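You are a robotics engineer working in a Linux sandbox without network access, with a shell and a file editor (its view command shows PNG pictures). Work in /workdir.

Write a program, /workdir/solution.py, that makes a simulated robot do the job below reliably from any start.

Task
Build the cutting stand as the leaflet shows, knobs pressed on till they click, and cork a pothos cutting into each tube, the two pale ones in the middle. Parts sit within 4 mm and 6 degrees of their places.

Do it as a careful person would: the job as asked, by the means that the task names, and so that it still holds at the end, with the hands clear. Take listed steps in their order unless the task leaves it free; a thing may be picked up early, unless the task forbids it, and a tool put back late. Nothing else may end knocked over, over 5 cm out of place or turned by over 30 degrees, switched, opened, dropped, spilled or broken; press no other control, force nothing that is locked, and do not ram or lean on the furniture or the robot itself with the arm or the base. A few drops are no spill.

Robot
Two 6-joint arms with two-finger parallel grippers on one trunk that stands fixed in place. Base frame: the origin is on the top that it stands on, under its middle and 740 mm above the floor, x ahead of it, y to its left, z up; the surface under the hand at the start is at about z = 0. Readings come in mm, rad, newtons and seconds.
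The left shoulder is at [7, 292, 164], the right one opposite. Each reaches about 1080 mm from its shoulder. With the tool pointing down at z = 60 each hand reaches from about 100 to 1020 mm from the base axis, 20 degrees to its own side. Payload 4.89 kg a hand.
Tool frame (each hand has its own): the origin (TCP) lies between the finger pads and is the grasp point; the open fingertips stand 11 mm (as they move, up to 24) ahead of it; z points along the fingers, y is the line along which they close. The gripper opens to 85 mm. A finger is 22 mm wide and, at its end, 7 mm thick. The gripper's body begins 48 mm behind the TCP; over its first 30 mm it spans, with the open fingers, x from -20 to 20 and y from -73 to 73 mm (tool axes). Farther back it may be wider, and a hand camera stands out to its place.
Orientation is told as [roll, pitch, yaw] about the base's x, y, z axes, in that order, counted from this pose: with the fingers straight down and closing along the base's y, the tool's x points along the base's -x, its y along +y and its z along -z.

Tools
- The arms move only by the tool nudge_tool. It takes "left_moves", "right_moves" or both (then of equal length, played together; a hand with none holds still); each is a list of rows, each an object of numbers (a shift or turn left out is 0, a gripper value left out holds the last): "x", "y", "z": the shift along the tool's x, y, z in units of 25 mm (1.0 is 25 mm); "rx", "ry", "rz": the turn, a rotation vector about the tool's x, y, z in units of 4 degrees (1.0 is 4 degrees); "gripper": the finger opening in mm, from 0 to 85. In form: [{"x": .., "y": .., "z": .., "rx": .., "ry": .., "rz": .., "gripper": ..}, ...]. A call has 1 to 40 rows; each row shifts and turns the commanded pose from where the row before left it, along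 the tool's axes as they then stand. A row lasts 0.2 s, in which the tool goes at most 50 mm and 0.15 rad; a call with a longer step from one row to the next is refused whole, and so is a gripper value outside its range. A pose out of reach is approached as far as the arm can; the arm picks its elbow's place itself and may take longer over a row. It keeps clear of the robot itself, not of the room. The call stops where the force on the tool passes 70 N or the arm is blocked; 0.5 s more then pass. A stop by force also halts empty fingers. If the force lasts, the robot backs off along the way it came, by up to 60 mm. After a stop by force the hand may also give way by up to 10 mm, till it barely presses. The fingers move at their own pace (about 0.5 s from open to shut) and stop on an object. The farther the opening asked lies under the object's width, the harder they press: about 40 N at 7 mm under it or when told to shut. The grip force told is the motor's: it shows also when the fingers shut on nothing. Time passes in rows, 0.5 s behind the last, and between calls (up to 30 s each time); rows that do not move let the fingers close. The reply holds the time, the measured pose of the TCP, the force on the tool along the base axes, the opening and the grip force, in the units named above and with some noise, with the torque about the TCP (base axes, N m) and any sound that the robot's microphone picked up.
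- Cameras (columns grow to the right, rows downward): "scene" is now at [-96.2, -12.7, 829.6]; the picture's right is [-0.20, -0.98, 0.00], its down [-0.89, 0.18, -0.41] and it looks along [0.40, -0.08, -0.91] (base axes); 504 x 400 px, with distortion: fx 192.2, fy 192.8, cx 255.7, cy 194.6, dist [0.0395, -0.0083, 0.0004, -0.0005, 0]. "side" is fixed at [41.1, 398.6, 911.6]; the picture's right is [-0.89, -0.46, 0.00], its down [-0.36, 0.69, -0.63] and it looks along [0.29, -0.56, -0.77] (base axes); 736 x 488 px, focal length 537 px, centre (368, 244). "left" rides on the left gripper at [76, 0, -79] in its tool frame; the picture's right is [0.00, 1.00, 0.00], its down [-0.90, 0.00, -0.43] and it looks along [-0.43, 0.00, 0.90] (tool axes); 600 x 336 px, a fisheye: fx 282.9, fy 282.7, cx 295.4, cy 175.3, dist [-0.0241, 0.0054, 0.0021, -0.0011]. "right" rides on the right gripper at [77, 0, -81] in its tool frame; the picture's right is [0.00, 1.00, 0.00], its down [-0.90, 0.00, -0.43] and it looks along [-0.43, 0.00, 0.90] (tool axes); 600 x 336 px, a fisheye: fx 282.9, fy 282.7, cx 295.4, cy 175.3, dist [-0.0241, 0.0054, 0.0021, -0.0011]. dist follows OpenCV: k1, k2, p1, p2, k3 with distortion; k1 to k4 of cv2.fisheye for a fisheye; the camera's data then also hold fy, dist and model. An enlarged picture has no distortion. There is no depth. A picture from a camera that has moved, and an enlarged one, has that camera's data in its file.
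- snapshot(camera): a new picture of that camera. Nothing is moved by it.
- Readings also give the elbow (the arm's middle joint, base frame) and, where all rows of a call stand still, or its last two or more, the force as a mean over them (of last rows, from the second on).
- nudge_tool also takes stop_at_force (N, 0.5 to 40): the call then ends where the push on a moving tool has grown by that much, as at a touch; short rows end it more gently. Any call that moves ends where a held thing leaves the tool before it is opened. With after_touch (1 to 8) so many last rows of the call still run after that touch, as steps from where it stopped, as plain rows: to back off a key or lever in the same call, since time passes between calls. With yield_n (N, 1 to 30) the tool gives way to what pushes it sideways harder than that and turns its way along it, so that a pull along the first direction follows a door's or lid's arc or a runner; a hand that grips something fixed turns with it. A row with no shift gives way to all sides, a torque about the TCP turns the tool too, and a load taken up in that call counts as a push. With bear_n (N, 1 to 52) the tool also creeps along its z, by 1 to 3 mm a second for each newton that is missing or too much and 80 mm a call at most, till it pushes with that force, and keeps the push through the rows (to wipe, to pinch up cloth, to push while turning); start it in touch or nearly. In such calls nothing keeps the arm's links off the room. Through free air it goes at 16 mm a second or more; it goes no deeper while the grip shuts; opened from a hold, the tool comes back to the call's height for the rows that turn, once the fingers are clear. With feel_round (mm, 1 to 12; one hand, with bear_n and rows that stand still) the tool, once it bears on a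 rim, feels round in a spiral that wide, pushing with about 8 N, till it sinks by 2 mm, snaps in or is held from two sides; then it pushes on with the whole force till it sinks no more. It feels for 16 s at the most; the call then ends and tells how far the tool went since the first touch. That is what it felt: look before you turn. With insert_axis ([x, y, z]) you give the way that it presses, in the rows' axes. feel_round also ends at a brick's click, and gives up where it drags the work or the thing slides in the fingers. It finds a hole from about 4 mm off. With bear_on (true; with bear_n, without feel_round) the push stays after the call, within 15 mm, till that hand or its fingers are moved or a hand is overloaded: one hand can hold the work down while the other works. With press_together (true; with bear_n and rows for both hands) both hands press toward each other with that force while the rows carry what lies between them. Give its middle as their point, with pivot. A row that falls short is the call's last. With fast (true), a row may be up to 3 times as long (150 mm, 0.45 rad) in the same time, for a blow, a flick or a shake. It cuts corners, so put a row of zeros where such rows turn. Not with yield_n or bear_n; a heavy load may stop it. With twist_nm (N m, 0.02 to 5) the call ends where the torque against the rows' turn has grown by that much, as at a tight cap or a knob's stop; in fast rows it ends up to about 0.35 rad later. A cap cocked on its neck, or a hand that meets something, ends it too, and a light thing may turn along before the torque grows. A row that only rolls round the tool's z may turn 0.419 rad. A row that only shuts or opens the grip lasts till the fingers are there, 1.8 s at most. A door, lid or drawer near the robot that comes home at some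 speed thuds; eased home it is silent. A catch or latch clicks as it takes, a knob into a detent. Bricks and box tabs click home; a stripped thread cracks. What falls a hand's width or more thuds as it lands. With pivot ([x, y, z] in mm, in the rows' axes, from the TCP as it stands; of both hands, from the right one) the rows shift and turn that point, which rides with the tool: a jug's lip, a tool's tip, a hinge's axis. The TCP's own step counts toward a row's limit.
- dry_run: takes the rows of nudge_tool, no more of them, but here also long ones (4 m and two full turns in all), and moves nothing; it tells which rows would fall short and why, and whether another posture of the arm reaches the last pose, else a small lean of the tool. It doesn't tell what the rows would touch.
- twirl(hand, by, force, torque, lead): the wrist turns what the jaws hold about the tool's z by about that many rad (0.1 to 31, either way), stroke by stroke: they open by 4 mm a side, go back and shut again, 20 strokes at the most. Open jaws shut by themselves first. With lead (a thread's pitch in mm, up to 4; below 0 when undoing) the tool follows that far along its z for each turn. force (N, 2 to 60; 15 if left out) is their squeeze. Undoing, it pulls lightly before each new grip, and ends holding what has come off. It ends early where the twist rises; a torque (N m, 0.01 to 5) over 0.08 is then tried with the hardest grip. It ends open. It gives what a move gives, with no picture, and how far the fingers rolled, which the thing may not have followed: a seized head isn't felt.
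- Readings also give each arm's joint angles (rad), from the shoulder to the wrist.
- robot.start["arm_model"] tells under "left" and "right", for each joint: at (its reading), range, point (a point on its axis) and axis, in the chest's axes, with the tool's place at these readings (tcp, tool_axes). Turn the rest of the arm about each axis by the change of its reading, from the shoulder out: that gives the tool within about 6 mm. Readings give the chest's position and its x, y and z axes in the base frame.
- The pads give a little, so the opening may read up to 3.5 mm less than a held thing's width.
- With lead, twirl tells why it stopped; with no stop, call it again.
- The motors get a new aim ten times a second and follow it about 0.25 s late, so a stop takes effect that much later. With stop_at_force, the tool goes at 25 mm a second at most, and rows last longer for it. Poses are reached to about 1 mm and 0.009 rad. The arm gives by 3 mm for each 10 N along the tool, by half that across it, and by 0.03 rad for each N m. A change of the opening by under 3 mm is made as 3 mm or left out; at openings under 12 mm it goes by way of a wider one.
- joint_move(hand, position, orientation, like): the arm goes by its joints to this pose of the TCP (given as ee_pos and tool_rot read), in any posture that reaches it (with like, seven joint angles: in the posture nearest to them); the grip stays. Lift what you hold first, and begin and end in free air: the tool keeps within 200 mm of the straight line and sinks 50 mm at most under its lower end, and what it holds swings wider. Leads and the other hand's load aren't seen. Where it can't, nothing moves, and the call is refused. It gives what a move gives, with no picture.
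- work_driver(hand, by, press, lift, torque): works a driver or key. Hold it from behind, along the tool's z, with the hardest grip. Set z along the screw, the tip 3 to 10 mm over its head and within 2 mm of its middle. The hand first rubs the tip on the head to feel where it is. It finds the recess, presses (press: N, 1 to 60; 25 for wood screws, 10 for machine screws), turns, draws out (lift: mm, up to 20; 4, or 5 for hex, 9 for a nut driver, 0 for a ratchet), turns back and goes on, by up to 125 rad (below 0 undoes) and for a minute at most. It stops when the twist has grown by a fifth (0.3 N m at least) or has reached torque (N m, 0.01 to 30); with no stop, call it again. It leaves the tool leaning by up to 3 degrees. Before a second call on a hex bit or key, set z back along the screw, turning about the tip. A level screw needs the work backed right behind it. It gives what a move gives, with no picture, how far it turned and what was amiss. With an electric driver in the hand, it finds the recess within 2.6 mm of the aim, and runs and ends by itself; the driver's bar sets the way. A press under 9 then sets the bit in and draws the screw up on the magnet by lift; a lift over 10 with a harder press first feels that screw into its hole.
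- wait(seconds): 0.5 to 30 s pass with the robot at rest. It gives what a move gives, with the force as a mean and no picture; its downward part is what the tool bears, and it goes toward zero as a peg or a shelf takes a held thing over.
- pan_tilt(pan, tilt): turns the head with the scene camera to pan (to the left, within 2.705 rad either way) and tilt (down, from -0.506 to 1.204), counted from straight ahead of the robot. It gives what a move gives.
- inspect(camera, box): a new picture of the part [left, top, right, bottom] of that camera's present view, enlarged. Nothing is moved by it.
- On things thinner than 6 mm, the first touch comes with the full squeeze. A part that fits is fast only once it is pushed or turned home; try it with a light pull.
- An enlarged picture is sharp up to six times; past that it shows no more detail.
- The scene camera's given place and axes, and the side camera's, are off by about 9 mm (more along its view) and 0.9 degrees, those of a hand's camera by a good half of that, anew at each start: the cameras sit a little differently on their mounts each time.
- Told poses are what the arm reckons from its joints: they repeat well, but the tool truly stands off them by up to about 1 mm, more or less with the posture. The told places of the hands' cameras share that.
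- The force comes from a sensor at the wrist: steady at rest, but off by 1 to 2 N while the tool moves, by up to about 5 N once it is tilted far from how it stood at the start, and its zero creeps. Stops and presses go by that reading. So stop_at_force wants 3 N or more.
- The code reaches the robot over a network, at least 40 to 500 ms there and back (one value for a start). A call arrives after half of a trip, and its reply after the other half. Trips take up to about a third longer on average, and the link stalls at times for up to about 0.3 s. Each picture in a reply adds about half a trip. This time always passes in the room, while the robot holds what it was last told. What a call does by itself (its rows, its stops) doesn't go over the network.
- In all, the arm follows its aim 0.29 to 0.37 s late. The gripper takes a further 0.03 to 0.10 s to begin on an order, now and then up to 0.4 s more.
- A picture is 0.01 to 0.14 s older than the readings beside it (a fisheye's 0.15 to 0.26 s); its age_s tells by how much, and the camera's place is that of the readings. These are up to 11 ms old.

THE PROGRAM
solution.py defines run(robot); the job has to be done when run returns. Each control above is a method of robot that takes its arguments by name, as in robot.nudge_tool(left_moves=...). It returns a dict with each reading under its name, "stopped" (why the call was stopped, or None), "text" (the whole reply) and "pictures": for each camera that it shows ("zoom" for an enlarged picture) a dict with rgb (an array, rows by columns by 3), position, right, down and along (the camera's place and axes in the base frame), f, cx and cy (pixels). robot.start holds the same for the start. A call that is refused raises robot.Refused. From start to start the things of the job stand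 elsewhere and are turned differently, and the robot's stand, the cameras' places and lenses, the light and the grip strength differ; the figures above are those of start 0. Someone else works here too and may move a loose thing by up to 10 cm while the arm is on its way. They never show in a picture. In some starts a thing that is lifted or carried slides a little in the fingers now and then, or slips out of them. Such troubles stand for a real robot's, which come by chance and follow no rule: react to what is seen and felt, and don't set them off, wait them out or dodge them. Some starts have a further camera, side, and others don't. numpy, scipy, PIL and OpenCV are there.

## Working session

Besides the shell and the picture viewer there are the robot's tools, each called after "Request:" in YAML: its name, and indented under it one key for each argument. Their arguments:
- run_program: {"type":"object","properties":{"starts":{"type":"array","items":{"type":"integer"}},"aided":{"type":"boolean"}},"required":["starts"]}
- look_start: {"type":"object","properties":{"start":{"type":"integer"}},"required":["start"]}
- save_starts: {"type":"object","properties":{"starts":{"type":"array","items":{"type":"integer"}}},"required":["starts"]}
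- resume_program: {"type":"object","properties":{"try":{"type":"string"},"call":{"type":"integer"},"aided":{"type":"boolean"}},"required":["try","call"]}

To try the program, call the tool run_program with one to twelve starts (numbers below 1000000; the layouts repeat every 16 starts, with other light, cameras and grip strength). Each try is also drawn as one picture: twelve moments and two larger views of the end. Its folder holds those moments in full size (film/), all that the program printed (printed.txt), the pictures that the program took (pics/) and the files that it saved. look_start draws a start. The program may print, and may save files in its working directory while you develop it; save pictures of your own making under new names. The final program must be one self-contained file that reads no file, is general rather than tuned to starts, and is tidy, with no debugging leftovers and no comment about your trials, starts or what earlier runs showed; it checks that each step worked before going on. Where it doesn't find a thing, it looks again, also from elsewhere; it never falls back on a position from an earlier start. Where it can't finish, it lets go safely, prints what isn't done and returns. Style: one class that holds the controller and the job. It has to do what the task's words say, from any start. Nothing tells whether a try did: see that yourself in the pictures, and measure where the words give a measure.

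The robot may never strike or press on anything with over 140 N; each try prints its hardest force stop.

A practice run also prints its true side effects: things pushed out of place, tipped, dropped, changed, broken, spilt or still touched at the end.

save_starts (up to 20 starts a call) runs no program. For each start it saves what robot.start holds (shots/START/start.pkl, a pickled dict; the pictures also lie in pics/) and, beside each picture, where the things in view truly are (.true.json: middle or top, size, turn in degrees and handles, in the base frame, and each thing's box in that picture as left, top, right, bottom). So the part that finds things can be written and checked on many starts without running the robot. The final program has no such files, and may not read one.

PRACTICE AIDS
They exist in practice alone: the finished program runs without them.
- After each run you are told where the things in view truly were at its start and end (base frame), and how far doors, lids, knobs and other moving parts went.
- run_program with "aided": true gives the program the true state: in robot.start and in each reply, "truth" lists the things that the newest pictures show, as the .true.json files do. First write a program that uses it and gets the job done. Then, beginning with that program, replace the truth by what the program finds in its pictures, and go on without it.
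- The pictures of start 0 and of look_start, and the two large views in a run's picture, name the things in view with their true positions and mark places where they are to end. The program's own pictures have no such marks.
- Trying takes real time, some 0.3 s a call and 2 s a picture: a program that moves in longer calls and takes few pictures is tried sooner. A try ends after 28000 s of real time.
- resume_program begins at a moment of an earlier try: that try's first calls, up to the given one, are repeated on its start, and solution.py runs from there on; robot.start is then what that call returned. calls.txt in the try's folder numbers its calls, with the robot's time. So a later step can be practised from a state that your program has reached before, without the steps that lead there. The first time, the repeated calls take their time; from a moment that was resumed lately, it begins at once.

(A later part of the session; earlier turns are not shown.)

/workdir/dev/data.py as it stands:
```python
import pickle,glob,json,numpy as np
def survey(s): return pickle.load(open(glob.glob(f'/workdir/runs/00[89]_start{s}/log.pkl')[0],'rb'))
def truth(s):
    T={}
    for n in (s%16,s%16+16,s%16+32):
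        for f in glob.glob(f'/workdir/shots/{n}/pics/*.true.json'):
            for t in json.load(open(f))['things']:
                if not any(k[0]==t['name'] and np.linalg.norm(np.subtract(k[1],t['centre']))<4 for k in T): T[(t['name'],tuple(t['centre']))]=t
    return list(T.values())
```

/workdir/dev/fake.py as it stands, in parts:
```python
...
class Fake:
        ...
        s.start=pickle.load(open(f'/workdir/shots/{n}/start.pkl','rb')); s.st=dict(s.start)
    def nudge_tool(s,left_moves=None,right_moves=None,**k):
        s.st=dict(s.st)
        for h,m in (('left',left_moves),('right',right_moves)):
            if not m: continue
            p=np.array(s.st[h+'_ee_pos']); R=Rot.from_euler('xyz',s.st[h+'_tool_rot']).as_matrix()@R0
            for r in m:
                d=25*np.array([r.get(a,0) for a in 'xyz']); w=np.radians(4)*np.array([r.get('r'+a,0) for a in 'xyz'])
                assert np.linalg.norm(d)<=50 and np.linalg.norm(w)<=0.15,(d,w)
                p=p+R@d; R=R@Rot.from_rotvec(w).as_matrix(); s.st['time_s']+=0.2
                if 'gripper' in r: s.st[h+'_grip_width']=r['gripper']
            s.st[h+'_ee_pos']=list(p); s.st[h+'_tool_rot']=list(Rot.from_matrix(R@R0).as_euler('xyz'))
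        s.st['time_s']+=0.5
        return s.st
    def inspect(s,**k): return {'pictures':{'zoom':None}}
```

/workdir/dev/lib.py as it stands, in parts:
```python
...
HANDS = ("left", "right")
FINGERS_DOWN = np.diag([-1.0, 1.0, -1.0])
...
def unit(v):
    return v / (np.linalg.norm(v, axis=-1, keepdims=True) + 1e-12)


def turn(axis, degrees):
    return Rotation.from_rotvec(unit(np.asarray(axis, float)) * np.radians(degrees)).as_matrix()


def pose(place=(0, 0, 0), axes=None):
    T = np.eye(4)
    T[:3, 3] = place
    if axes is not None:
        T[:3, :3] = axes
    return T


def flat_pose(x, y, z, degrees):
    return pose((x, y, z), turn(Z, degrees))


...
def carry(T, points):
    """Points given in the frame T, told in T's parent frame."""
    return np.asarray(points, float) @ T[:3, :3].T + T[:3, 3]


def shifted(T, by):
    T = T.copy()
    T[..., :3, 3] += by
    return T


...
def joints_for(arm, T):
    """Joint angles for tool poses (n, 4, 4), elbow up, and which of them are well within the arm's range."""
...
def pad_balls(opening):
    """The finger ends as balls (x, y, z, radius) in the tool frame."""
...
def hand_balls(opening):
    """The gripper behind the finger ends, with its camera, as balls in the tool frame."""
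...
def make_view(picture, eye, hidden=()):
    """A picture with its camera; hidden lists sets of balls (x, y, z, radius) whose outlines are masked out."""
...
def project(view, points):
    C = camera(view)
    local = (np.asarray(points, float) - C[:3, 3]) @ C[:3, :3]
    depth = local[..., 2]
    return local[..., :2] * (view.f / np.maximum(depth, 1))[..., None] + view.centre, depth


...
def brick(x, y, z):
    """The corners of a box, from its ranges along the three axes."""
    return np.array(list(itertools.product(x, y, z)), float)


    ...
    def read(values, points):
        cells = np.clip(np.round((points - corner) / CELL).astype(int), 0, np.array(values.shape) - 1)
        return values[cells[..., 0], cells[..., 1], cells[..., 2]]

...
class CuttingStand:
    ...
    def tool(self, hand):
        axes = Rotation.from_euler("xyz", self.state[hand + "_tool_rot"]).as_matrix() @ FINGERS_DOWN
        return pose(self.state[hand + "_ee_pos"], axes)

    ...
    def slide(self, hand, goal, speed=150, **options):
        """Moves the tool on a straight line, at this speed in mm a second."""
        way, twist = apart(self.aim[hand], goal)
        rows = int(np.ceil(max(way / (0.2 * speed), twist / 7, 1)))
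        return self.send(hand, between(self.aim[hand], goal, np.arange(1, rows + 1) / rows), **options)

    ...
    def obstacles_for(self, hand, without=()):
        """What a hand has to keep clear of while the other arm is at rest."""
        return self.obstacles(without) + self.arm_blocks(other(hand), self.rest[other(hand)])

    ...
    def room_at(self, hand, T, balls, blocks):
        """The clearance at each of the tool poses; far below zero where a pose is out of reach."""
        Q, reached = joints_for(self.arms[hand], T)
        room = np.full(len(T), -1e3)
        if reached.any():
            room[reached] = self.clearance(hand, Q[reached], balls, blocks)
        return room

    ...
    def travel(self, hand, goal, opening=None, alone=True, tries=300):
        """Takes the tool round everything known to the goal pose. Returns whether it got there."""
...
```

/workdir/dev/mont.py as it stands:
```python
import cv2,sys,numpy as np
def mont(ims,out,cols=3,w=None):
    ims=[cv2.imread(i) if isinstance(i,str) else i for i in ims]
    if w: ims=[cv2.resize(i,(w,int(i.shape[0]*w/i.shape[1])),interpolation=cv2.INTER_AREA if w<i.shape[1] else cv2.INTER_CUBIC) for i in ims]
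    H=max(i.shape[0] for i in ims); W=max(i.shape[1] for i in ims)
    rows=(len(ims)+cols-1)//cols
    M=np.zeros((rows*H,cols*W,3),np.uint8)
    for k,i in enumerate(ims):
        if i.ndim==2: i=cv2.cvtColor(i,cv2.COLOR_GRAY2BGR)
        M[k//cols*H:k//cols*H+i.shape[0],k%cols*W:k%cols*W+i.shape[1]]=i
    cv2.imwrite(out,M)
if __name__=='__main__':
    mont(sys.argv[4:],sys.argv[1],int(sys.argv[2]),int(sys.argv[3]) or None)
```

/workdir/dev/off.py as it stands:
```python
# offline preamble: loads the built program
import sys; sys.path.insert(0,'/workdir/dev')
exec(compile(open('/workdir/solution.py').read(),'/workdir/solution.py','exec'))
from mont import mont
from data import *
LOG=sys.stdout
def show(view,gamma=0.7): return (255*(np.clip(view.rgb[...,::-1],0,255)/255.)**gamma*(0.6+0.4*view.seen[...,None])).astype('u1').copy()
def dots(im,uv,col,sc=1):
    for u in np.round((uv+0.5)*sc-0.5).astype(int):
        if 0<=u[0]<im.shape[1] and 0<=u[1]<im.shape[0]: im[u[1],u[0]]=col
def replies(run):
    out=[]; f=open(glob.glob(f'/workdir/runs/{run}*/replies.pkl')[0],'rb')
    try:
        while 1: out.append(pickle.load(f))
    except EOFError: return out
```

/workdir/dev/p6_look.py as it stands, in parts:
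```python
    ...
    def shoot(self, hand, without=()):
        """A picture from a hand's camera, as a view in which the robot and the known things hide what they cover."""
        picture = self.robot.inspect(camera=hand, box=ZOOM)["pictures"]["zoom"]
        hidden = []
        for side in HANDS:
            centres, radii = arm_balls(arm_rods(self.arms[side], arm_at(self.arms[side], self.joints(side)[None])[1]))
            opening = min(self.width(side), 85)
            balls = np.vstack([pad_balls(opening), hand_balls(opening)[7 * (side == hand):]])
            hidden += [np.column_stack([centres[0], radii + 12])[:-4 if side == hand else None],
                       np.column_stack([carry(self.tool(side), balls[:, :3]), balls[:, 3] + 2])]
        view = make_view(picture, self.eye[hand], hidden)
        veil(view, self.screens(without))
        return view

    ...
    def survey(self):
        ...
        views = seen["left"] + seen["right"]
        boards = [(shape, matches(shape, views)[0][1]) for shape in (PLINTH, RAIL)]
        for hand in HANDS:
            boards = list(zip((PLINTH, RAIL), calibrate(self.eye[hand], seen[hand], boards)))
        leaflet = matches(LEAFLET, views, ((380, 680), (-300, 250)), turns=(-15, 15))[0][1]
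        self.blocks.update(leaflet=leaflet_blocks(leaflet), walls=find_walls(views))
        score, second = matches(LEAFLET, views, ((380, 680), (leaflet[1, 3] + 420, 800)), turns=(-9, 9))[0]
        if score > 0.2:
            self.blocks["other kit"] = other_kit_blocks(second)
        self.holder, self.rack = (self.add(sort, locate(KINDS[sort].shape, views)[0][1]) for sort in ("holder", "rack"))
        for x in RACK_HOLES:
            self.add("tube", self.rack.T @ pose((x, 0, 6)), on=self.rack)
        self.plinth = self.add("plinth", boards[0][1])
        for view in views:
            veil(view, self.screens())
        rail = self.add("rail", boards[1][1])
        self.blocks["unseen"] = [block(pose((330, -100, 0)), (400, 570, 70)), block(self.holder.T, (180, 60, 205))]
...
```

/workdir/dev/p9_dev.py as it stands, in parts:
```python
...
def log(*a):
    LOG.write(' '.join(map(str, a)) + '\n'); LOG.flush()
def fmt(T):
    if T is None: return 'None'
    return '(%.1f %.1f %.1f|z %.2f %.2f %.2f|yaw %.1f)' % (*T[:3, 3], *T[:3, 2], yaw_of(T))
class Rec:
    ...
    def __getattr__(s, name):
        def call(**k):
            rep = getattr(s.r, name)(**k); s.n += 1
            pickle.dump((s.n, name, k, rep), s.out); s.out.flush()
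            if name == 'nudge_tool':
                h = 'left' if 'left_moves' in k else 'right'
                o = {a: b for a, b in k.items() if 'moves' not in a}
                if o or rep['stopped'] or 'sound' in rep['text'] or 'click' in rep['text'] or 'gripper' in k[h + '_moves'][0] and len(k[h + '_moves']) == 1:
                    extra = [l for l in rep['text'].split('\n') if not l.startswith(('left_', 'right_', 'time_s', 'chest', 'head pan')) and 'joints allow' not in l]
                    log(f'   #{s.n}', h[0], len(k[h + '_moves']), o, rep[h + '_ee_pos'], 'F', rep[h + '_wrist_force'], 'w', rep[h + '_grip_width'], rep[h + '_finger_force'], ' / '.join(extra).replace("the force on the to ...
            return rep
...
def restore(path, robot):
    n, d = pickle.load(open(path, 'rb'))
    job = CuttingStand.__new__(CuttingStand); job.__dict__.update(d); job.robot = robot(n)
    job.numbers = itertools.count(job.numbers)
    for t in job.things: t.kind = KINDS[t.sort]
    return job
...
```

View /workdir/runs/017_start4/film.png

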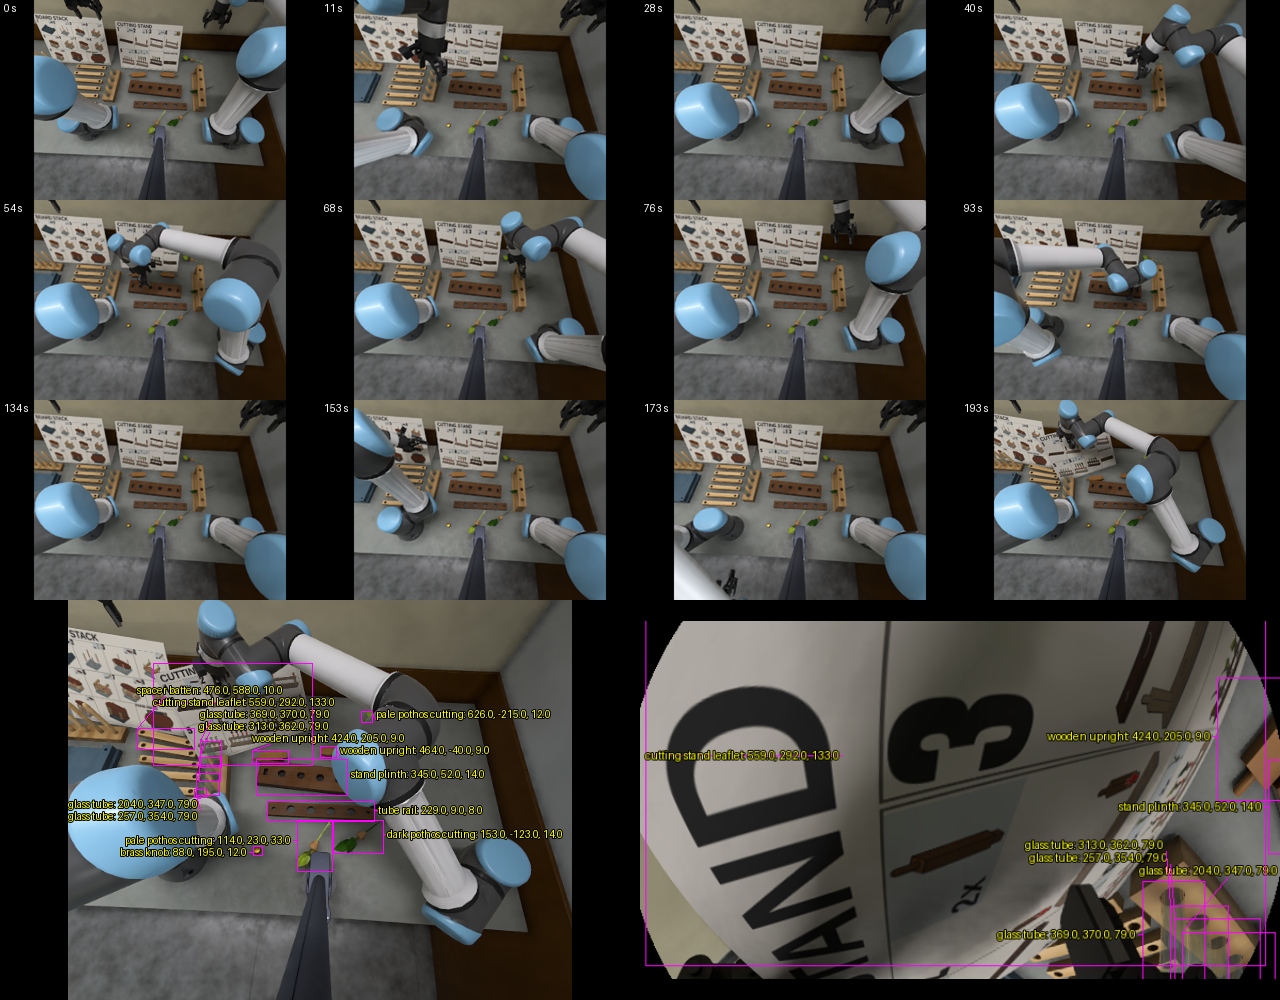

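```bash
cd /workdir; python3 - <<'EOF'
exec(open('/workdir/dev/off.py').read())
job=restore('/workdir/runs/017_start4/ck_stock.pkl',lambda n:None)
print([t for t in truth(4) if 'leaflet' in t['name']])
for k in ('leaflet','other kit','walls'):
    for T,h,r in job.blocks.get(k,[]): print(k,fmt(T),h)
R=replies('017')
for n,name,k,r in R[55:]:
    if name=='nudge_tool':
        h='left' if 'left_moves' in k else 'right'
        print(n,h,len(k[h+'_moves']),r[h+'_ee_pos'],np.round(r[h+'_joint angles'],2),r[h+'_wrist_force'], r['stopped'])
n,name,k,r=R[70]; prev=R[69][3]
job.state=prev; T=job.tool('right'); P=[]
for row in k['right_moves']:
    T=T@pose([25*row[a] for a in 'xyz'],Rotation.from_rotvec([4*row['r'+a] for a in 'xyz'],degrees=True).as_matrix()); P.append(T)
P=np.stack(P); b=np.vstack([pad_balls(85),hand_balls(85)])
print(np.round(np.c_[P[:,:3,3],job.room_at('right',P,b,job.blocks['leaflet'])]))
EOF
```

```text
[]
leaflet (610.6 112.2 132.3|z 0.57 -0.01 0.82|yaw -1.1) [  1.  210.  161.5]
leaflet (707.0 110.4 132.0|z 0.00 0.00 1.00|yaw -1.1) [  5. 210. 132.]
other kit (628.6 617.8 132.3|z 0.57 -0.00 0.82|yaw -0.2) [  1.  210.  161.5]
other kit (725.0 617.5 132.0|z 0.00 0.00 1.00|yaw -0.2) [  5. 210. 132.]
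other kit (361.4 768.5 0.0|z 0.00 0.00 1.00|yaw -0.2) [160. 330.  22.]
other kit (386.8 918.4 0.0|z 0.00 0.00 1.00|yaw -0.2) [150. 200. 130.]
walls (1236.0 0.0 0.0|z 0.00 0.00 1.00|yaw 0.0) [ 500. 3000. 3000.]
walls (0.0 -1089.0 0.0|z 0.00 0.00 1.00|yaw 0.0) [3000.  500. 3000.]
57 right 14 [345.8, -314.3, 509.3] [-0.1  -0.4   0.    1.45  1.05  1.57 -0.  ] [0.1, -0.1, 0.9] None
58 left 25 [559.4, 411.0, 160.6] [-0.66  0.01  0.    2.29  2.25  0.74  2.63] [1.9, -0.4, -0.5] None
60 left 7 [596.5, 345.4, 202.5] [-0.29  0.02  0.    2.03  2.22  1.2   2.96] [0.9, -0.1, -1.2] None
62 left 33 [525.4, 416.0, 142.0] [-0.61  0.01  0.    2.19  2.    0.97 -1.52] [1.8, 0.0, 0.2] None
64 left 21 [7.2, 240.7, 185.7] [ 1.22 -0.26  0.    2.22  1.16  1.66 -0.36] [0.4, -1.4, 1.0] None
66 left 23 [-175.5, 311.4, 145.3] [2.46 0.21 0.   2.   1.15 1.86 0.4 ] [1.5, -1.7, -0.8] None
68 left 10 [-97.4, 396.5, 189.9] [ 2.83 -0.45  0.    2.33  1.32  2.03 -0.09] [0.9, -1.1, -0.6] None
70 left 30 [365.3, 433.2, 507.6] [-0.49 -0.4   0.    1.45  1.05  1.57  0.01] [0.5, -0.8, -0.6] None
71 right 21 [569.8, 245.6, 219.3] [ 0.67  0.6   0.    1.42  2.68  1.27 -1.3 ] [-1.7, 0.3, 5.8] stopped in row 21 (right hand): the force on the tool passed its limit at 82 N (the readings are from after the stop); the commanded pose is now the measured one
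72 right 6 [563.1, 362.1, 212.6] [ 0.84  0.86  0.    0.9   2.31  1.54 -1.36] [11.0, -18.2, 56.4] None
73 right 9 [561.7, 362.0, 214.5] [ 0.84  0.87  0.    0.87  2.26  1.51 -1.38] [3.5, 0.6, 8.3] stopped in row 3 (right hand): the force on the tool passed its limit at 87 N (the readings are from after the stop); the commanded pose is now the measured one
[[ 360. -310.  507.   94.]
 [ 388. -299.  501.   95.]
 [ 427. -281.  491.   96.]
 [ 464. -258.  479.   97.]
 [ 498. -232.  466.   98.]
 [ 529. -203.  451.   99.]
 [ 556. -171.  435.  100.]
 [ 579. -136.  417.  101.]
 [ 598. -100.  398.  102.]
 [ 613.  -63.  378.  103.]
 [ 624.  -24.  358.   92.]
 [ 630.   15.  336.   71.]
 [ 631.   53.  314.   52.]
 [ 628.   92.  291.   36.]
 [ 621.  130.  267.   29.]
 [ 610.  166.  243.   27.]
 [ 595.  201.  219.   29.]
 [ 577.  234.  195.   34.]
 [ 562.  254.  179.   40.]
 [ 554.  264.  171.   43.]
 [ 554.  264.  171.   43.]]
```

```bash
cd /workdir; python3 - <<'EOF'
exec(open('/workdir/dev/off.py').read())
job=restore('/workdir/runs/017_start4/ck_stock.pkl',lambda n:None)
R=replies('017')
ims=[]
def wire(im,v,blocks,col=(0,0,255)):
    for T,h,r in blocks:
        c=brick(*[(-a,a) for a in h])
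        for i in range(8):
            for j in range(i):
                if np.sum(c[i]!=c[j])==1:
                    uv,d=project(v,carry(T,np.linspace(c[i],c[j],200))); dots(im,uv[d>20],col)
for n,name,k,r in R:
    if name=='inspect':
        L=[t for t in r.get('truth',[]) if 'leaflet' in t['name']] if isinstance(r.get('truth'),list) else r.get('truth')
        if n in (3,5,21,25,59,61,63,65): 
            v=make_view(r['pictures']['zoom'],job.eye[k['camera']]); im=show(v); wire(im,v,job.blocks['leaflet']); ims.append(im)
            print(n,str(L)[:400])
mont(ims,'/workdir/v/m.png',4,450)
EOF
```

```text
3 [{'name': 'cutting stand leaflet', 'centre': [609.0, 108.0, 133.0], 'size': [420.0, 193.0, 265.0], 'yaw': -91.0, 'tilt': 0, 'foot_top_z': [0.0, 265.0]}]
5 [{'name': 'cutting stand leaflet', 'centre': [609.0, 108.0, 133.0], 'size': [420.0, 193.0, 265.0], 'yaw': -91.0, 'tilt': 0, 'foot_top_z': [0.0, 265.0]}]
59 [{'name': 'board stack leaflet', 'centre': [628.0, 610.0, 133.0], 'size': [420.0, 193.0, 265.0], 'yaw': -90.0, 'tilt': 0, 'foot_top_z': [0.0, 265.0]}]
61 [{'name': 'cutting stand leaflet', 'centre': [609.0, 108.0, 133.0], 'size': [420.0, 193.0, 265.0], 'yaw': -91.0, 'tilt': 0, 'foot_top_z': [0.0, 265.0]}]
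63 []
65 []
```

View /workdir/v/m.png

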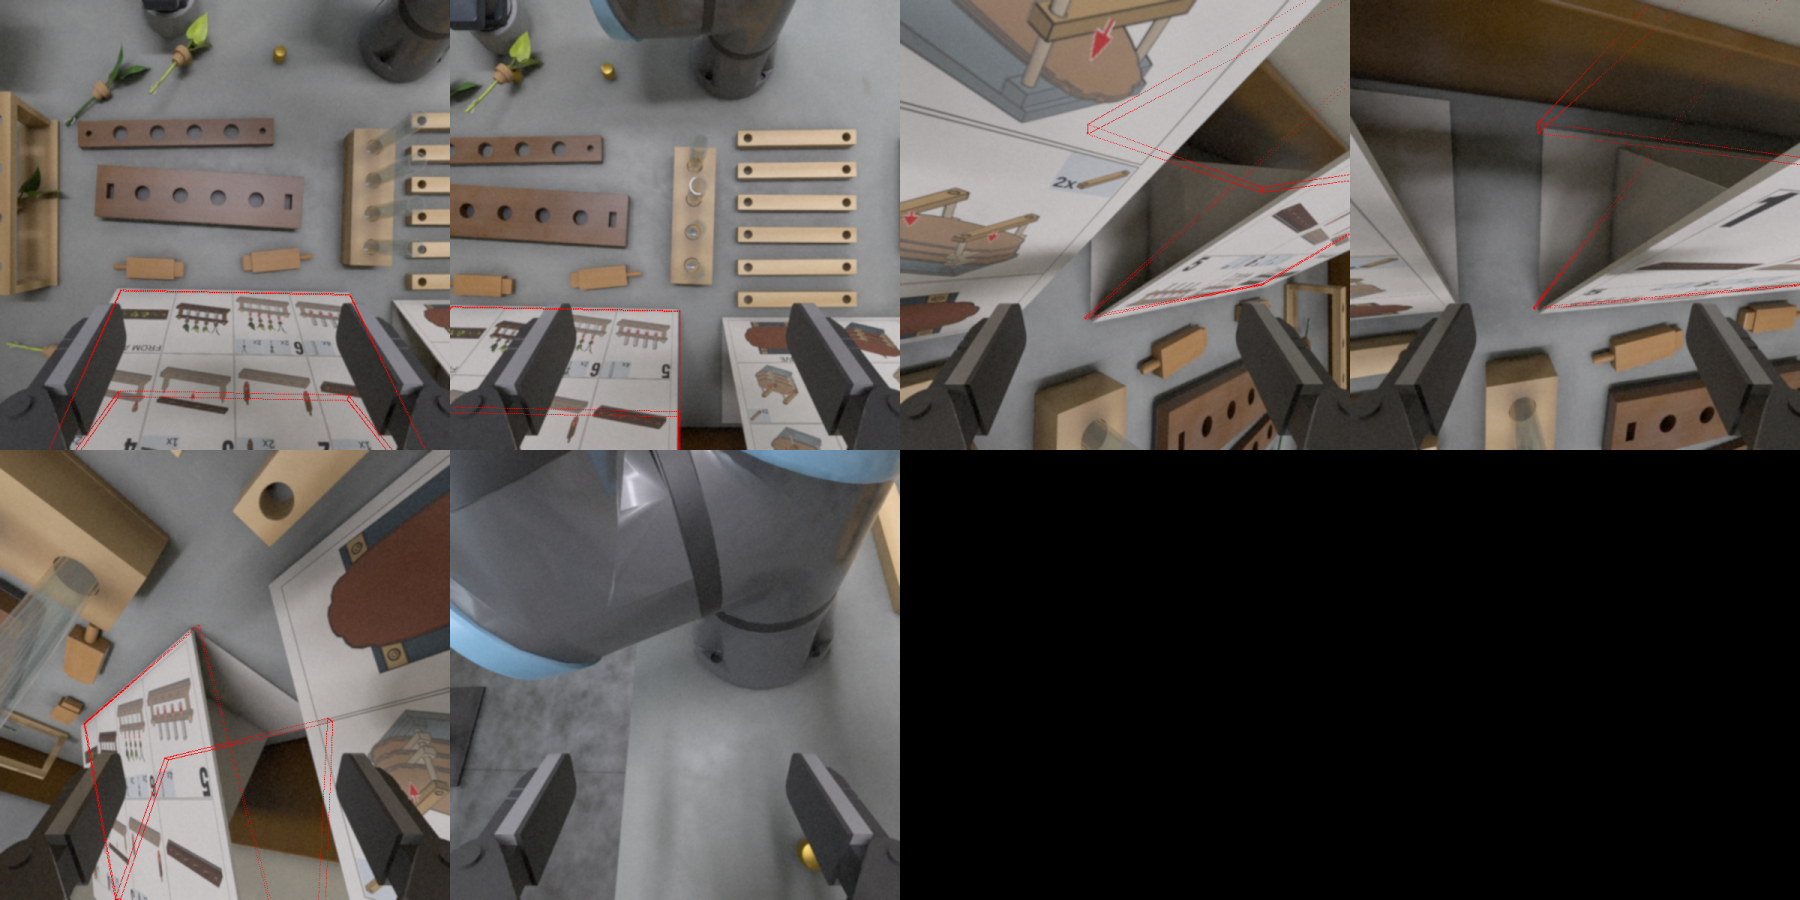

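```bash
cd /workdir; python3 - <<'EOF'
exec(open('/workdir/dev/off.py').read())
job=restore('/workdir/runs/017_start4/ck_stock.pkl',lambda n:None)
R=replies('017')
for i in (70,71,72):
    n,name,k,r=R[i]; job.state=r; T=job.tool('right'); F=np.array(r['right_wrist_force']); M=np.array(r['right_torque'])
    print(n,r['time_s'],fmt(T),'x',np.round(T[:3,0],2),'F',F,'M',M)
    p=np.cross(F,M)/(F@F)*1000; print('  line pt (tool)',np.round(T[:3,:3].T@p),'dir',np.round(T[:3,:3].T@unit(F),2), 'base',np.round(T[:3,3]+p))
    print(r['text'][-700:] if i==70 else '')
n,name,k,r=R[70]; job.state=R[69][3]; T=job.tool('right'); P=[]
for row in k['right_moves']:
    T=T@pose([25*row[a] for a in 'xyz'],Rotation.from_rotvec([4*row['r'+a] for a in 'xyz'],degrees=True).as_matrix()); P.append(T)
P=np.stack(P); b=np.vstack([pad_balls(85),hand_balls(85)])
print(np.round(joints_for(job.arms['right'],P)[0],2)[::2])
print(R[69][3]['time_s'])
for name,bl in job.blocks.items():
    print(name, np.round(job.room_at('right',P,b,bl).min()),end='; ')
EOF
ls runs/017_start4/film; tail -5 runs/017_start4/calls.txt
```

```text
71 189.7 (569.8 245.6 219.3|z 0.27 0.59 -0.76|yaw -53.9) x [ 0.54 -0.75 -0.39] F [-1.7  0.3  5.8] M [-0.27  0.07 -0.07]
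  line pt (tool) [ 28.  24. -30.] dir [-0.56 -0.29 -0.77] base [558. 200. 218.]
ee_pos: [569.8, 245.6, 219.3]
right_tool_rot: [-0.604, -0.396, 2.201]
right_wrist_force: [-1.7, 0.3, 5.8]
right_torque: [-0.27, 0.07, -0.07]
right_grip_width: 85.4
right_finger_force: 0.9
right_joint angles: [0.668, 0.602, 0.0, 1.424, 2.677, 1.271, -1.304]
right_elbow: [244.0, -264.9, 513.9]
right joints allow a turn about the tool's z of: [4.363, -1.745]
chest position: [-0.0, 0.3, 164.0]
chest axes: [[1.0, 0.0006, 0.0001], [-0.0006, 1.0, 0.0], [-0.0001, 0.0, 1.0]]
head pan, tilt: [0.059, 1.127]
stops so far: 1, the hardest at 82 N
stopped in row 21 (right hand): the force on the tool passed its limit at 82 N (the readings are from after the stop); the commanded pose is now the measured one
72 191.6 (563.1 362.1 212.6|z 0.32 0.41 -0.85|yaw -50.7) x [ 0.63 -0.77 -0.13] F [ 11.  -18.2  56.4] M [-0.25  1.52 -0.46]
  line pt (tool) [-12.  15. -11.] dir [ 0.22 -0.45 -0.86] base [542. 360. 216.]

73 192.7 (561.7 362.0 214.5|z 0.29 0.41 -0.87|yaw -49.8) x [ 0.64 -0.76 -0.14] F [3.5 0.6 8.3] M [-0.19 -0.07 -0.09]
  line pt (tool) [16.  4. -3.] dir [ 0.06 -0.75 -0.66] base [568. 347. 213.]

[[-0.09 -0.38  1.45  1.08  1.57 -0.03]
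 [-0.01 -0.28  1.45  1.26  1.54 -0.16]
 [ 0.08 -0.15  1.46  1.47  1.5  -0.32]
 [ 0.18 -0.03  1.46  1.68  1.47 -0.48]
 [ 0.27  0.09  1.47  1.89  1.44 -0.63]
 [ 0.36  0.21  1.47  2.1   1.41 -0.78]
 [ 0.44  0.33  1.48  2.3   1.37 -0.94]
 [ 0.53  0.45  1.48  2.5   1.34 -1.08]
 [ 0.62  0.56  1.49  2.7   1.31 -1.23]
 [ 0.69  0.65  1.49  2.86  1.29 -1.35]
 [ 0.7   0.67  1.49  2.89  1.28 -1.38]]
185.1
trunk 94.0; top 94.0; leaflet 27.0; walls 44.0; other kit 94.0; holder 0 94.0; rack 1 94.0; tube 2 94.0; tube 3 94.0; tube 4 94.0; tube 5 94.0; plinth 6 94.0; rail 7 94.0; upright 8 94.0; upright 9 94.0; knob 10 94.0; cutting 11 94.0; cutting 12 94.0; cutting 13 94.0; cutting 14 94.0; 00_0s.png
01_11s.png
02_28s.png
03_40s.png
04_54s.png
05_68s.png
06_76s.png
07_93s.png
08_134s.png
09_153s.png
10_173s.png
11_193s.png
69 176.3 s inspect
70 185.1 s nudge_tool
71 189.7 s nudge_tool
72 191.6 s nudge_tool
73 192.7 s nudge_tool
```

```bash
cd /workdir/dev; cat > script.py <<'EOF'
f=open('/workdir/runs/017_start4/replies.pkl','rb'); R=[pickle.load(f) for _ in range(71)]
rows=R[70][2]['right_moves']
r=Rec(robot,70)
r.inspect(camera='scene',box=[150,30,350,190])
r.nudge_tool(right_moves=rows[:10])
for row in rows[10:]:
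    rep=r.nudge_tool(right_moves=[row],stop_at_force=5)
    p=r.inspect(camera='scene',box=[150,30,350,190])
    log([t['centre'] for t in p['truth'] if 'leaflet' in t['name']], rep['right_torque'])
    if rep['stopped']: break
try: r.snapshot(camera='side')
except Exception: pass
r.snapshot(camera='right')
EOF
```

```text
(no output)
```

Request:
resume_program:
  try: "017_start4"
  call: 70
  aided: true

```text
start 4: the program ran to its end; ended at 203 s after 16 calls; force stops 0; side effects: cuttings leaflet is still touched; picture: runs/018_start4/film.png
truly, at the start (base frame, mm): stand plinth middle [346.0, 52.0, 14.0], turned -94.0 degrees; wooden upright middle [457.0, 191.0, 9.0], turned 96.0 degrees; wooden upright middle [471.0, -41.0, 9.0], turned -92.0 degrees; tube rail middle [229.0, 9.0, 8.0], turned -89.0 degrees; glass tube middle [266.0, 348.0, 79.0], turned 88.0 degrees; glass tube middle [322.0, 347.0, 79.0], turned 88.0 degrees; glass tube middle [378.0, 345.0, 79.0], turned 88.0 degrees; glass tube middle [434.0, 343.0, 79.0], turned 88.0 degrees; dark pothos cutting middle [153.0, -123.0, 14.0], turned -133.0 degrees; pale pothos cutting middle [114.0, 23.0, 33.0], turned 48.0 degrees; pale pothos cutting middle [626.0, -215.0, 12.0], turned -6.0 degrees; dark pothos cutting middle [357.0, -277.0, 21.0], turned -151.0 degrees; brass knob middle [91.0, 25.0, 12.0], turned 49.0 degrees; brass knob middle [88.0, 195.0, 12.0], turned 147.0 degrees; cutting holder middle [353.0, -242.0, 51.0], turned -90.0 degrees; tube holder middle [350.0, 346.0, 21.0], turned -92.0 degrees
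truly, at the end (base frame, mm): stand plinth middle [346.0, 52.0, 14.0], turned -94.0 degrees; wooden upright middle [457.0, 191.0, 9.0], turned 96.0 degrees; wooden upright middle [471.0, -41.0, 9.0], turned -92.0 degrees; tube rail middle [229.0, 9.0, 8.0], turned -89.0 degrees; glass tube middle [266.0, 348.0, 79.0], turned 88.0 degrees; glass tube middle [322.0, 347.0, 79.0], turned 88.0 degrees; glass tube middle [378.0, 345.0, 79.0], turned 88.0 degrees; glass tube middle [434.0, 343.0, 79.0], turned 88.0 degrees; dark pothos cutting middle [153.0, -123.0, 14.0], turned -133.0 degrees; pale pothos cutting middle [114.0, 23.0, 33.0], turned 48.0 degrees; pale pothos cutting middle [626.0, -215.0, 12.0], turned -6.0 degrees; dark pothos cutting middle [357.0, -277.0, 21.0], turned -151.0 degrees; brass knob middle [91.0, 25.0, 12.0], turned 49.0 degrees; brass knob middle [88.0, 195.0, 12.0], turned 147.0 degrees; cutting stand leaflet middle [609.0, 110.0, 133.0], turned -91.0 degrees; tube holder middle [350.0, 346.0, 21.0], turned -92.0 degrees
```

```bash
cd /workdir; cut -c1-200 runs/018_start4/log.txt; cd runs/018_start4/pics;  python3 /workdir/dev/mont.py /workdir/v/m.png 3 620 $(ls *.png | tail -n 3)
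```

```text
   #73 r 1 {'stop_at_force': 5} [624.3, -24.6, 358.3] F [-0.1, 0.3, 0.8] w 85.0 0.1 
[[609.0, 108.0, 133.0]] [-0.08, 0.0, -0.05]
   #75 r 1 {'stop_at_force': 5} [629.9, 13.9, 336.1] F [0.1, 1.1, 1.0] w 85.0 0.0 
[[609.0, 108.0, 133.0]] [-0.18, 0.04, -0.08]
   #77 r 1 {'stop_at_force': 5} [631.5, 53.8, 314.2] F [0.3, 0.2, 0.2] w 85.0 0.1 
[[609.0, 108.0, 133.0]] [-0.03, 0.03, -0.02]
   #79 r 1 {'stop_at_force': 5} [629.5, 92.1, 290.9] F [-0.1, 1.3, 1.3] w 85.0 0.1 
[[609.0, 108.0, 133.0]] [-0.23, 0.02, -0.11]
   #81 r 1 {'stop_at_force': 5} [621.9, 129.5, 267.8] F [0.0, 0.5, 0.7] w 85.0 0.1 
[[609.0, 108.0, 133.0]] [-0.1, 0.02, -0.05]
   #83 r 1 {'stop_at_force': 5} [618.3, 143.3, 259.8] F [0.2, 1.1, 0.9] w 85.0 1.0 stopped in row 1 (right hand): FORCE
[[609.0, 110.0, 133.0]] [-0.13, -0.01, -0.06]
real 13
```

View /workdir/v/m.png

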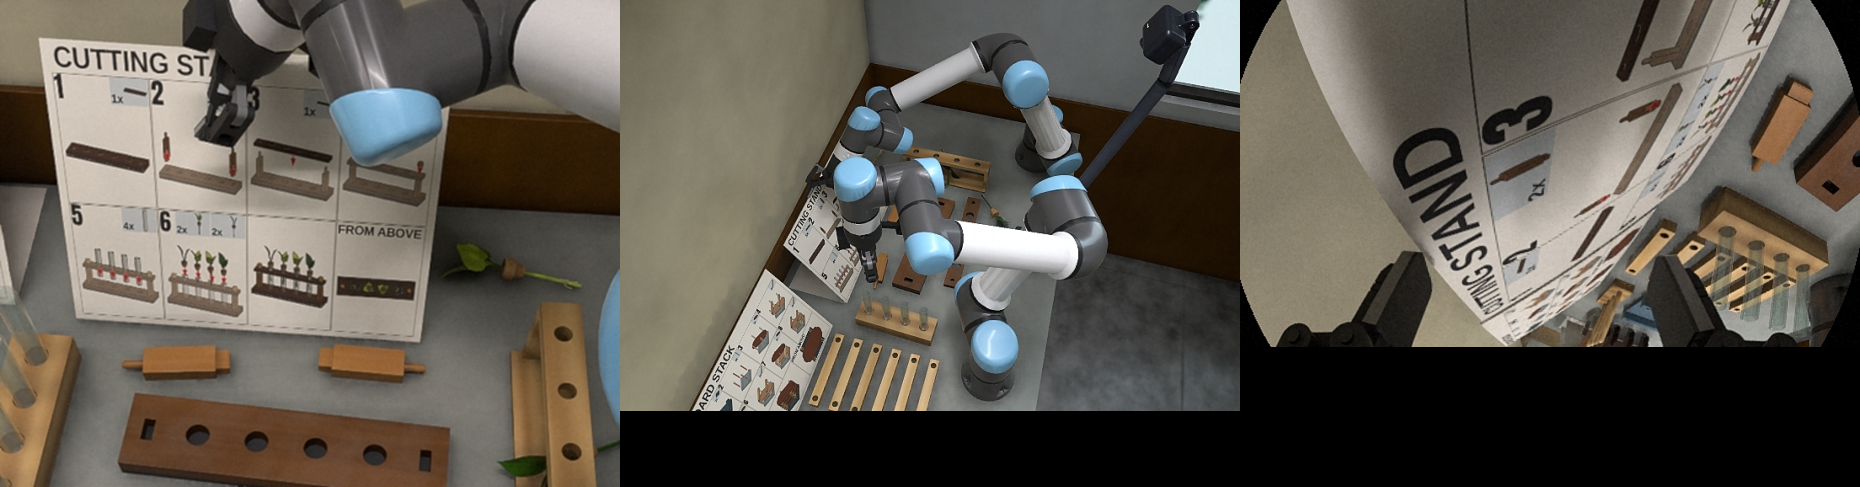

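```bash
cd /workdir/dev; cat > script.py <<'EOF'
job=restore('/workdir/runs/017_start4/ck_stock.pkl',lambda n:Rec(robot,70))
job.state=robot.start; job.aim={h:job.tool(h) for h in HANDS}
L=flat_pose(513,110,0,-1.1); h='right'
def at(x,y,z): return pose(carry(L,(x,y,z+24)),turn(Z,180)@FINGERS_DOWN)
log(job.travel(h,at(0,0,310),0))
for y in (0,-30,-70,-130,-195):
  for x in (15,35,55,75,100,130):
    job.slide(h,at(x,y,290),200)
    st=job.slide(h,at(x,y,max(x*1.43-15,10)),25,stop_at_force=3)
    print(x,y,round(job.tool(h)[2,3]-24),end=' | '); log('PROBE',x,y,round(job.tool(h)[2,3]-24),'sheet',round((x+6)*1.43),bool(st))
    job.slide(h,at(x,y,290),200)
EOF
```

```text
(no output)
```

Request:
resume_program:
  try: "017_start4"
  call: 70

```text
start 4: the program ran to its end; ended at 490 s after 100 calls; force stops 0; side effects: none; picture: runs/019_start4/film.png
truly, at the start (base frame, mm): stand plinth middle [346.0, 52.0, 14.0], turned -94.0 degrees; wooden upright middle [457.0, 191.0, 9.0], turned 96.0 degrees; wooden upright middle [471.0, -41.0, 9.0], turned -92.0 degrees; tube rail middle [229.0, 9.0, 8.0], turned -89.0 degrees; glass tube middle [266.0, 348.0, 79.0], turned 88.0 degrees; glass tube middle [322.0, 347.0, 79.0], turned 88.0 degrees; glass tube middle [378.0, 345.0, 79.0], turned 88.0 degrees; glass tube middle [434.0, 343.0, 79.0], turned 88.0 degrees; dark pothos cutting middle [153.0, -123.0, 14.0], turned -133.0 degrees; pale pothos cutting middle [114.0, 23.0, 33.0], turned 48.0 degrees; pale pothos cutting middle [626.0, -215.0, 12.0], turned -6.0 degrees; dark pothos cutting middle [357.0, -277.0, 21.0], turned -151.0 degrees; brass knob middle [91.0, 25.0, 12.0], turned 49.0 degrees; brass knob middle [88.0, 195.0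, 12.0], turned 147.0 degrees; cutting holder middle [353.0, -242.0, 51.0], turned -90.0 degrees; tube holder middle [350.0, 346.0, 21.0], turned -92.0 degrees
truly, at the end (base frame, mm): stand plinth middle [346.0, 52.0, 14.0], turned -94.0 degrees; wooden upright middle [457.0, 191.0, 9.0], turned 96.0 degrees; wooden upright middle [471.0, -41.0, 9.0], turned -92.0 degrees; tube rail middle [229.0, 9.0, 8.0], turned -89.0 degrees; glass tube middle [266.0, 348.0, 79.0], turned 88.0 degrees; glass tube middle [322.0, 347.0, 79.0], turned 88.0 degrees; glass tube middle [378.0, 345.0, 79.0], turned 88.0 degrees; glass tube middle [434.0, 343.0, 79.0], turned 88.0 degrees; dark pothos cutting middle [153.0, -123.0, 14.0], turned -133.0 degrees; pale pothos cutting middle [114.0, 23.0, 33.0], turned 48.0 degrees; pale pothos cutting middle [626.0, -215.0, 12.0], turned -6.0 degrees; dark pothos cutting middle [357.0, -277.0, 21.0], turned -151.0 degrees; brass knob middle [91.0, 25.0, 12.0], turned 49.0 degrees; brass knob middle [88.0, 195.0, 12.0], turned 147.0 degrees; cutting stand leaflet middle [634.0, 105.0, 133.0], turned -88.0 degrees; cutting holder middle [353.0, -242.0, 51.0], turned -90.0 degrees
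15 0 75 | 35 0 107 | 55 0 141 | 75 0 153 | 100 0 193 | 130 0 243 | 15 -30 65 | 35 -30 98 | 55 -30 133 | 75 -30 156 | 100 -30 185 | 130 -30 233 | 15 -70 56 | 35 -70 90 | 55 -70 123 | 75 -70 157 | 100 -70 176 | 130 -70 223 | 15 -130 45 | 35 -130 79 | 55 -130 112 | 75 -130 145 | 100 -130 163 | 130 -130 212 | 15 -195 29 | 35 -195 60 | 55 -195 92 | 75 -195 127 | 100 -195 156 | 130 -195 194 |
```

```bash
cd /workdir/dev; cat > script.py <<'EOF'
job=restore('/workdir/runs/017_start4/ck_stock.pkl',lambda n:Rec(robot,70))
job.state=robot.start; job.aim={h:job.tool(h) for h in HANDS}
L=flat_pose(513,110,0,-1.1); h='right'
def at(x,y,z): return pose(carry(L,(x,y,z+24)),FINGERS_DOWN)
log(job.travel(h,at(0,0,310),0))
for x,y in ((30,0),(100,0),(100,-100),(160,0),(60,-190)):
    job.slide(h,at(x,y,310),200); job.slide(h,at(x,y,x*1.43+75),100)
    st=job.slide(h,at(x,y,max(x*1.43-15,10)),10,stop_at_force=3)
    print(x,y,round(job.tool(h)[2,3]-24),'exp',round((x+11)*1.43),end=' | ')
    job.slide(h,at(x,y,310),200)
b=np.vstack([pad_balls(85),hand_balls(85)])
for roll,tilt in ((0,50),(0,65),(0,80),(0,90),(35,80),(-35,80),(180,70),(180,80),(90,75)):
    done=False
    for x,y,head in itertools.product((520,480,560),(-430,-400),range(0,360,30)):
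        R=turn(Z,head)@turn(Y,-tilt)@FINGERS_DOWN@turn(Z,roll)
        low=((b[:,:3]@R.T)[:,2]-b[:,3]).min()
        T=pose((x,y,-low),R)
        if job.room_at(h,np.stack([T,shifted(T,-10*Z)]),b,job.obstacles_for(h,['top'])).min()>15 and job.room_at(h,shifted(T,40*Z)[None],b,job.obstacles_for(h))[0]>25 and job.travel(h,shifted(T,45*Z),85):
            st=job.slide(h,shifted(T,-10*Z),10,stop_at_force=4)
            print('roll',roll,'tilt',tilt,'x_z',round(R[2,0],2),'early',round(job.tool(h)[2,3]+low,1),bool(st),end=' | ')
            job.slide(h,shifted(T,45*Z),60); break
EOF
```

```text
(no output)
```

Request:
resume_program:
  try: "017_start4"
  call: 70

```text
start 4: the program ran to its end; ended at 267 s after 28 calls; force stops 0; side effects: none; picture: runs/020_start4/film.png
truly, at the start (base frame, mm): stand plinth middle [346.0, 52.0, 14.0], turned -94.0 degrees; wooden upright middle [457.0, 191.0, 9.0], turned 96.0 degrees; wooden upright middle [471.0, -41.0, 9.0], turned -92.0 degrees; tube rail middle [229.0, 9.0, 8.0], turned -89.0 degrees; glass tube middle [266.0, 348.0, 79.0], turned 88.0 degrees; glass tube middle [322.0, 347.0, 79.0], turned 88.0 degrees; glass tube middle [378.0, 345.0, 79.0], turned 88.0 degrees; glass tube middle [434.0, 343.0, 79.0], turned 88.0 degrees; dark pothos cutting middle [153.0, -123.0, 14.0], turned -133.0 degrees; pale pothos cutting middle [114.0, 23.0, 33.0], turned 48.0 degrees; pale pothos cutting middle [626.0, -215.0, 12.0], turned -6.0 degrees; dark pothos cutting middle [357.0, -277.0, 21.0], turned -151.0 degrees; brass knob middle [91.0, 25.0, 12.0], turned 49.0 degrees; brass knob middle [88.0, 195.0, 12.0], turned 147.0 degrees; cutting holder middle [353.0, -242.0, 51.0], turned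 -90.0 degrees; tube holder middle [350.0, 346.0, 21.0], turned -92.0 degrees
truly, at the end (base frame, mm): stand plinth middle [346.0, 52.0, 14.0], turned -94.0 degrees; wooden upright middle [457.0, 191.0, 9.0], turned 96.0 degrees; wooden upright middle [471.0, -41.0, 9.0], turned -92.0 degrees; tube rail middle [229.0, 9.0, 8.0], turned -89.0 degrees; glass tube middle [266.0, 348.0, 79.0], turned 88.0 degrees; glass tube middle [322.0, 347.0, 79.0], turned 88.0 degrees; glass tube middle [378.0, 345.0, 79.0], turned 88.0 degrees; glass tube middle [434.0, 343.0, 79.0], turned 88.0 degrees; dark pothos cutting middle [153.0, -123.0, 14.0], turned -133.0 degrees; pale pothos cutting middle [114.0, 23.0, 33.0], turned 48.0 degrees; pale pothos cutting middle [626.0, -215.0, 12.0], turned -6.0 degrees; dark pothos cutting middle [357.0, -277.0, 21.0], turned -151.0 degrees; brass knob middle [91.0, 25.0, 12.0], turned 49.0 degrees; brass knob middle [88.0, 195.0, 12.0], turned 147.0 degrees; cutting holder middle [353.0, -242.0, 51.0], turned -90.0 degrees
30 0 77 exp 59 | 100 0 197 exp 159 | 100 -100 197 exp 159 | 160 0 265 exp 245 | 60 -190 126 exp 102 | roll 0 tilt 50 x_z -0.77 early -6.4 True | roll 35 tilt 80 x_z -0.81 early -5.6 True |
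```

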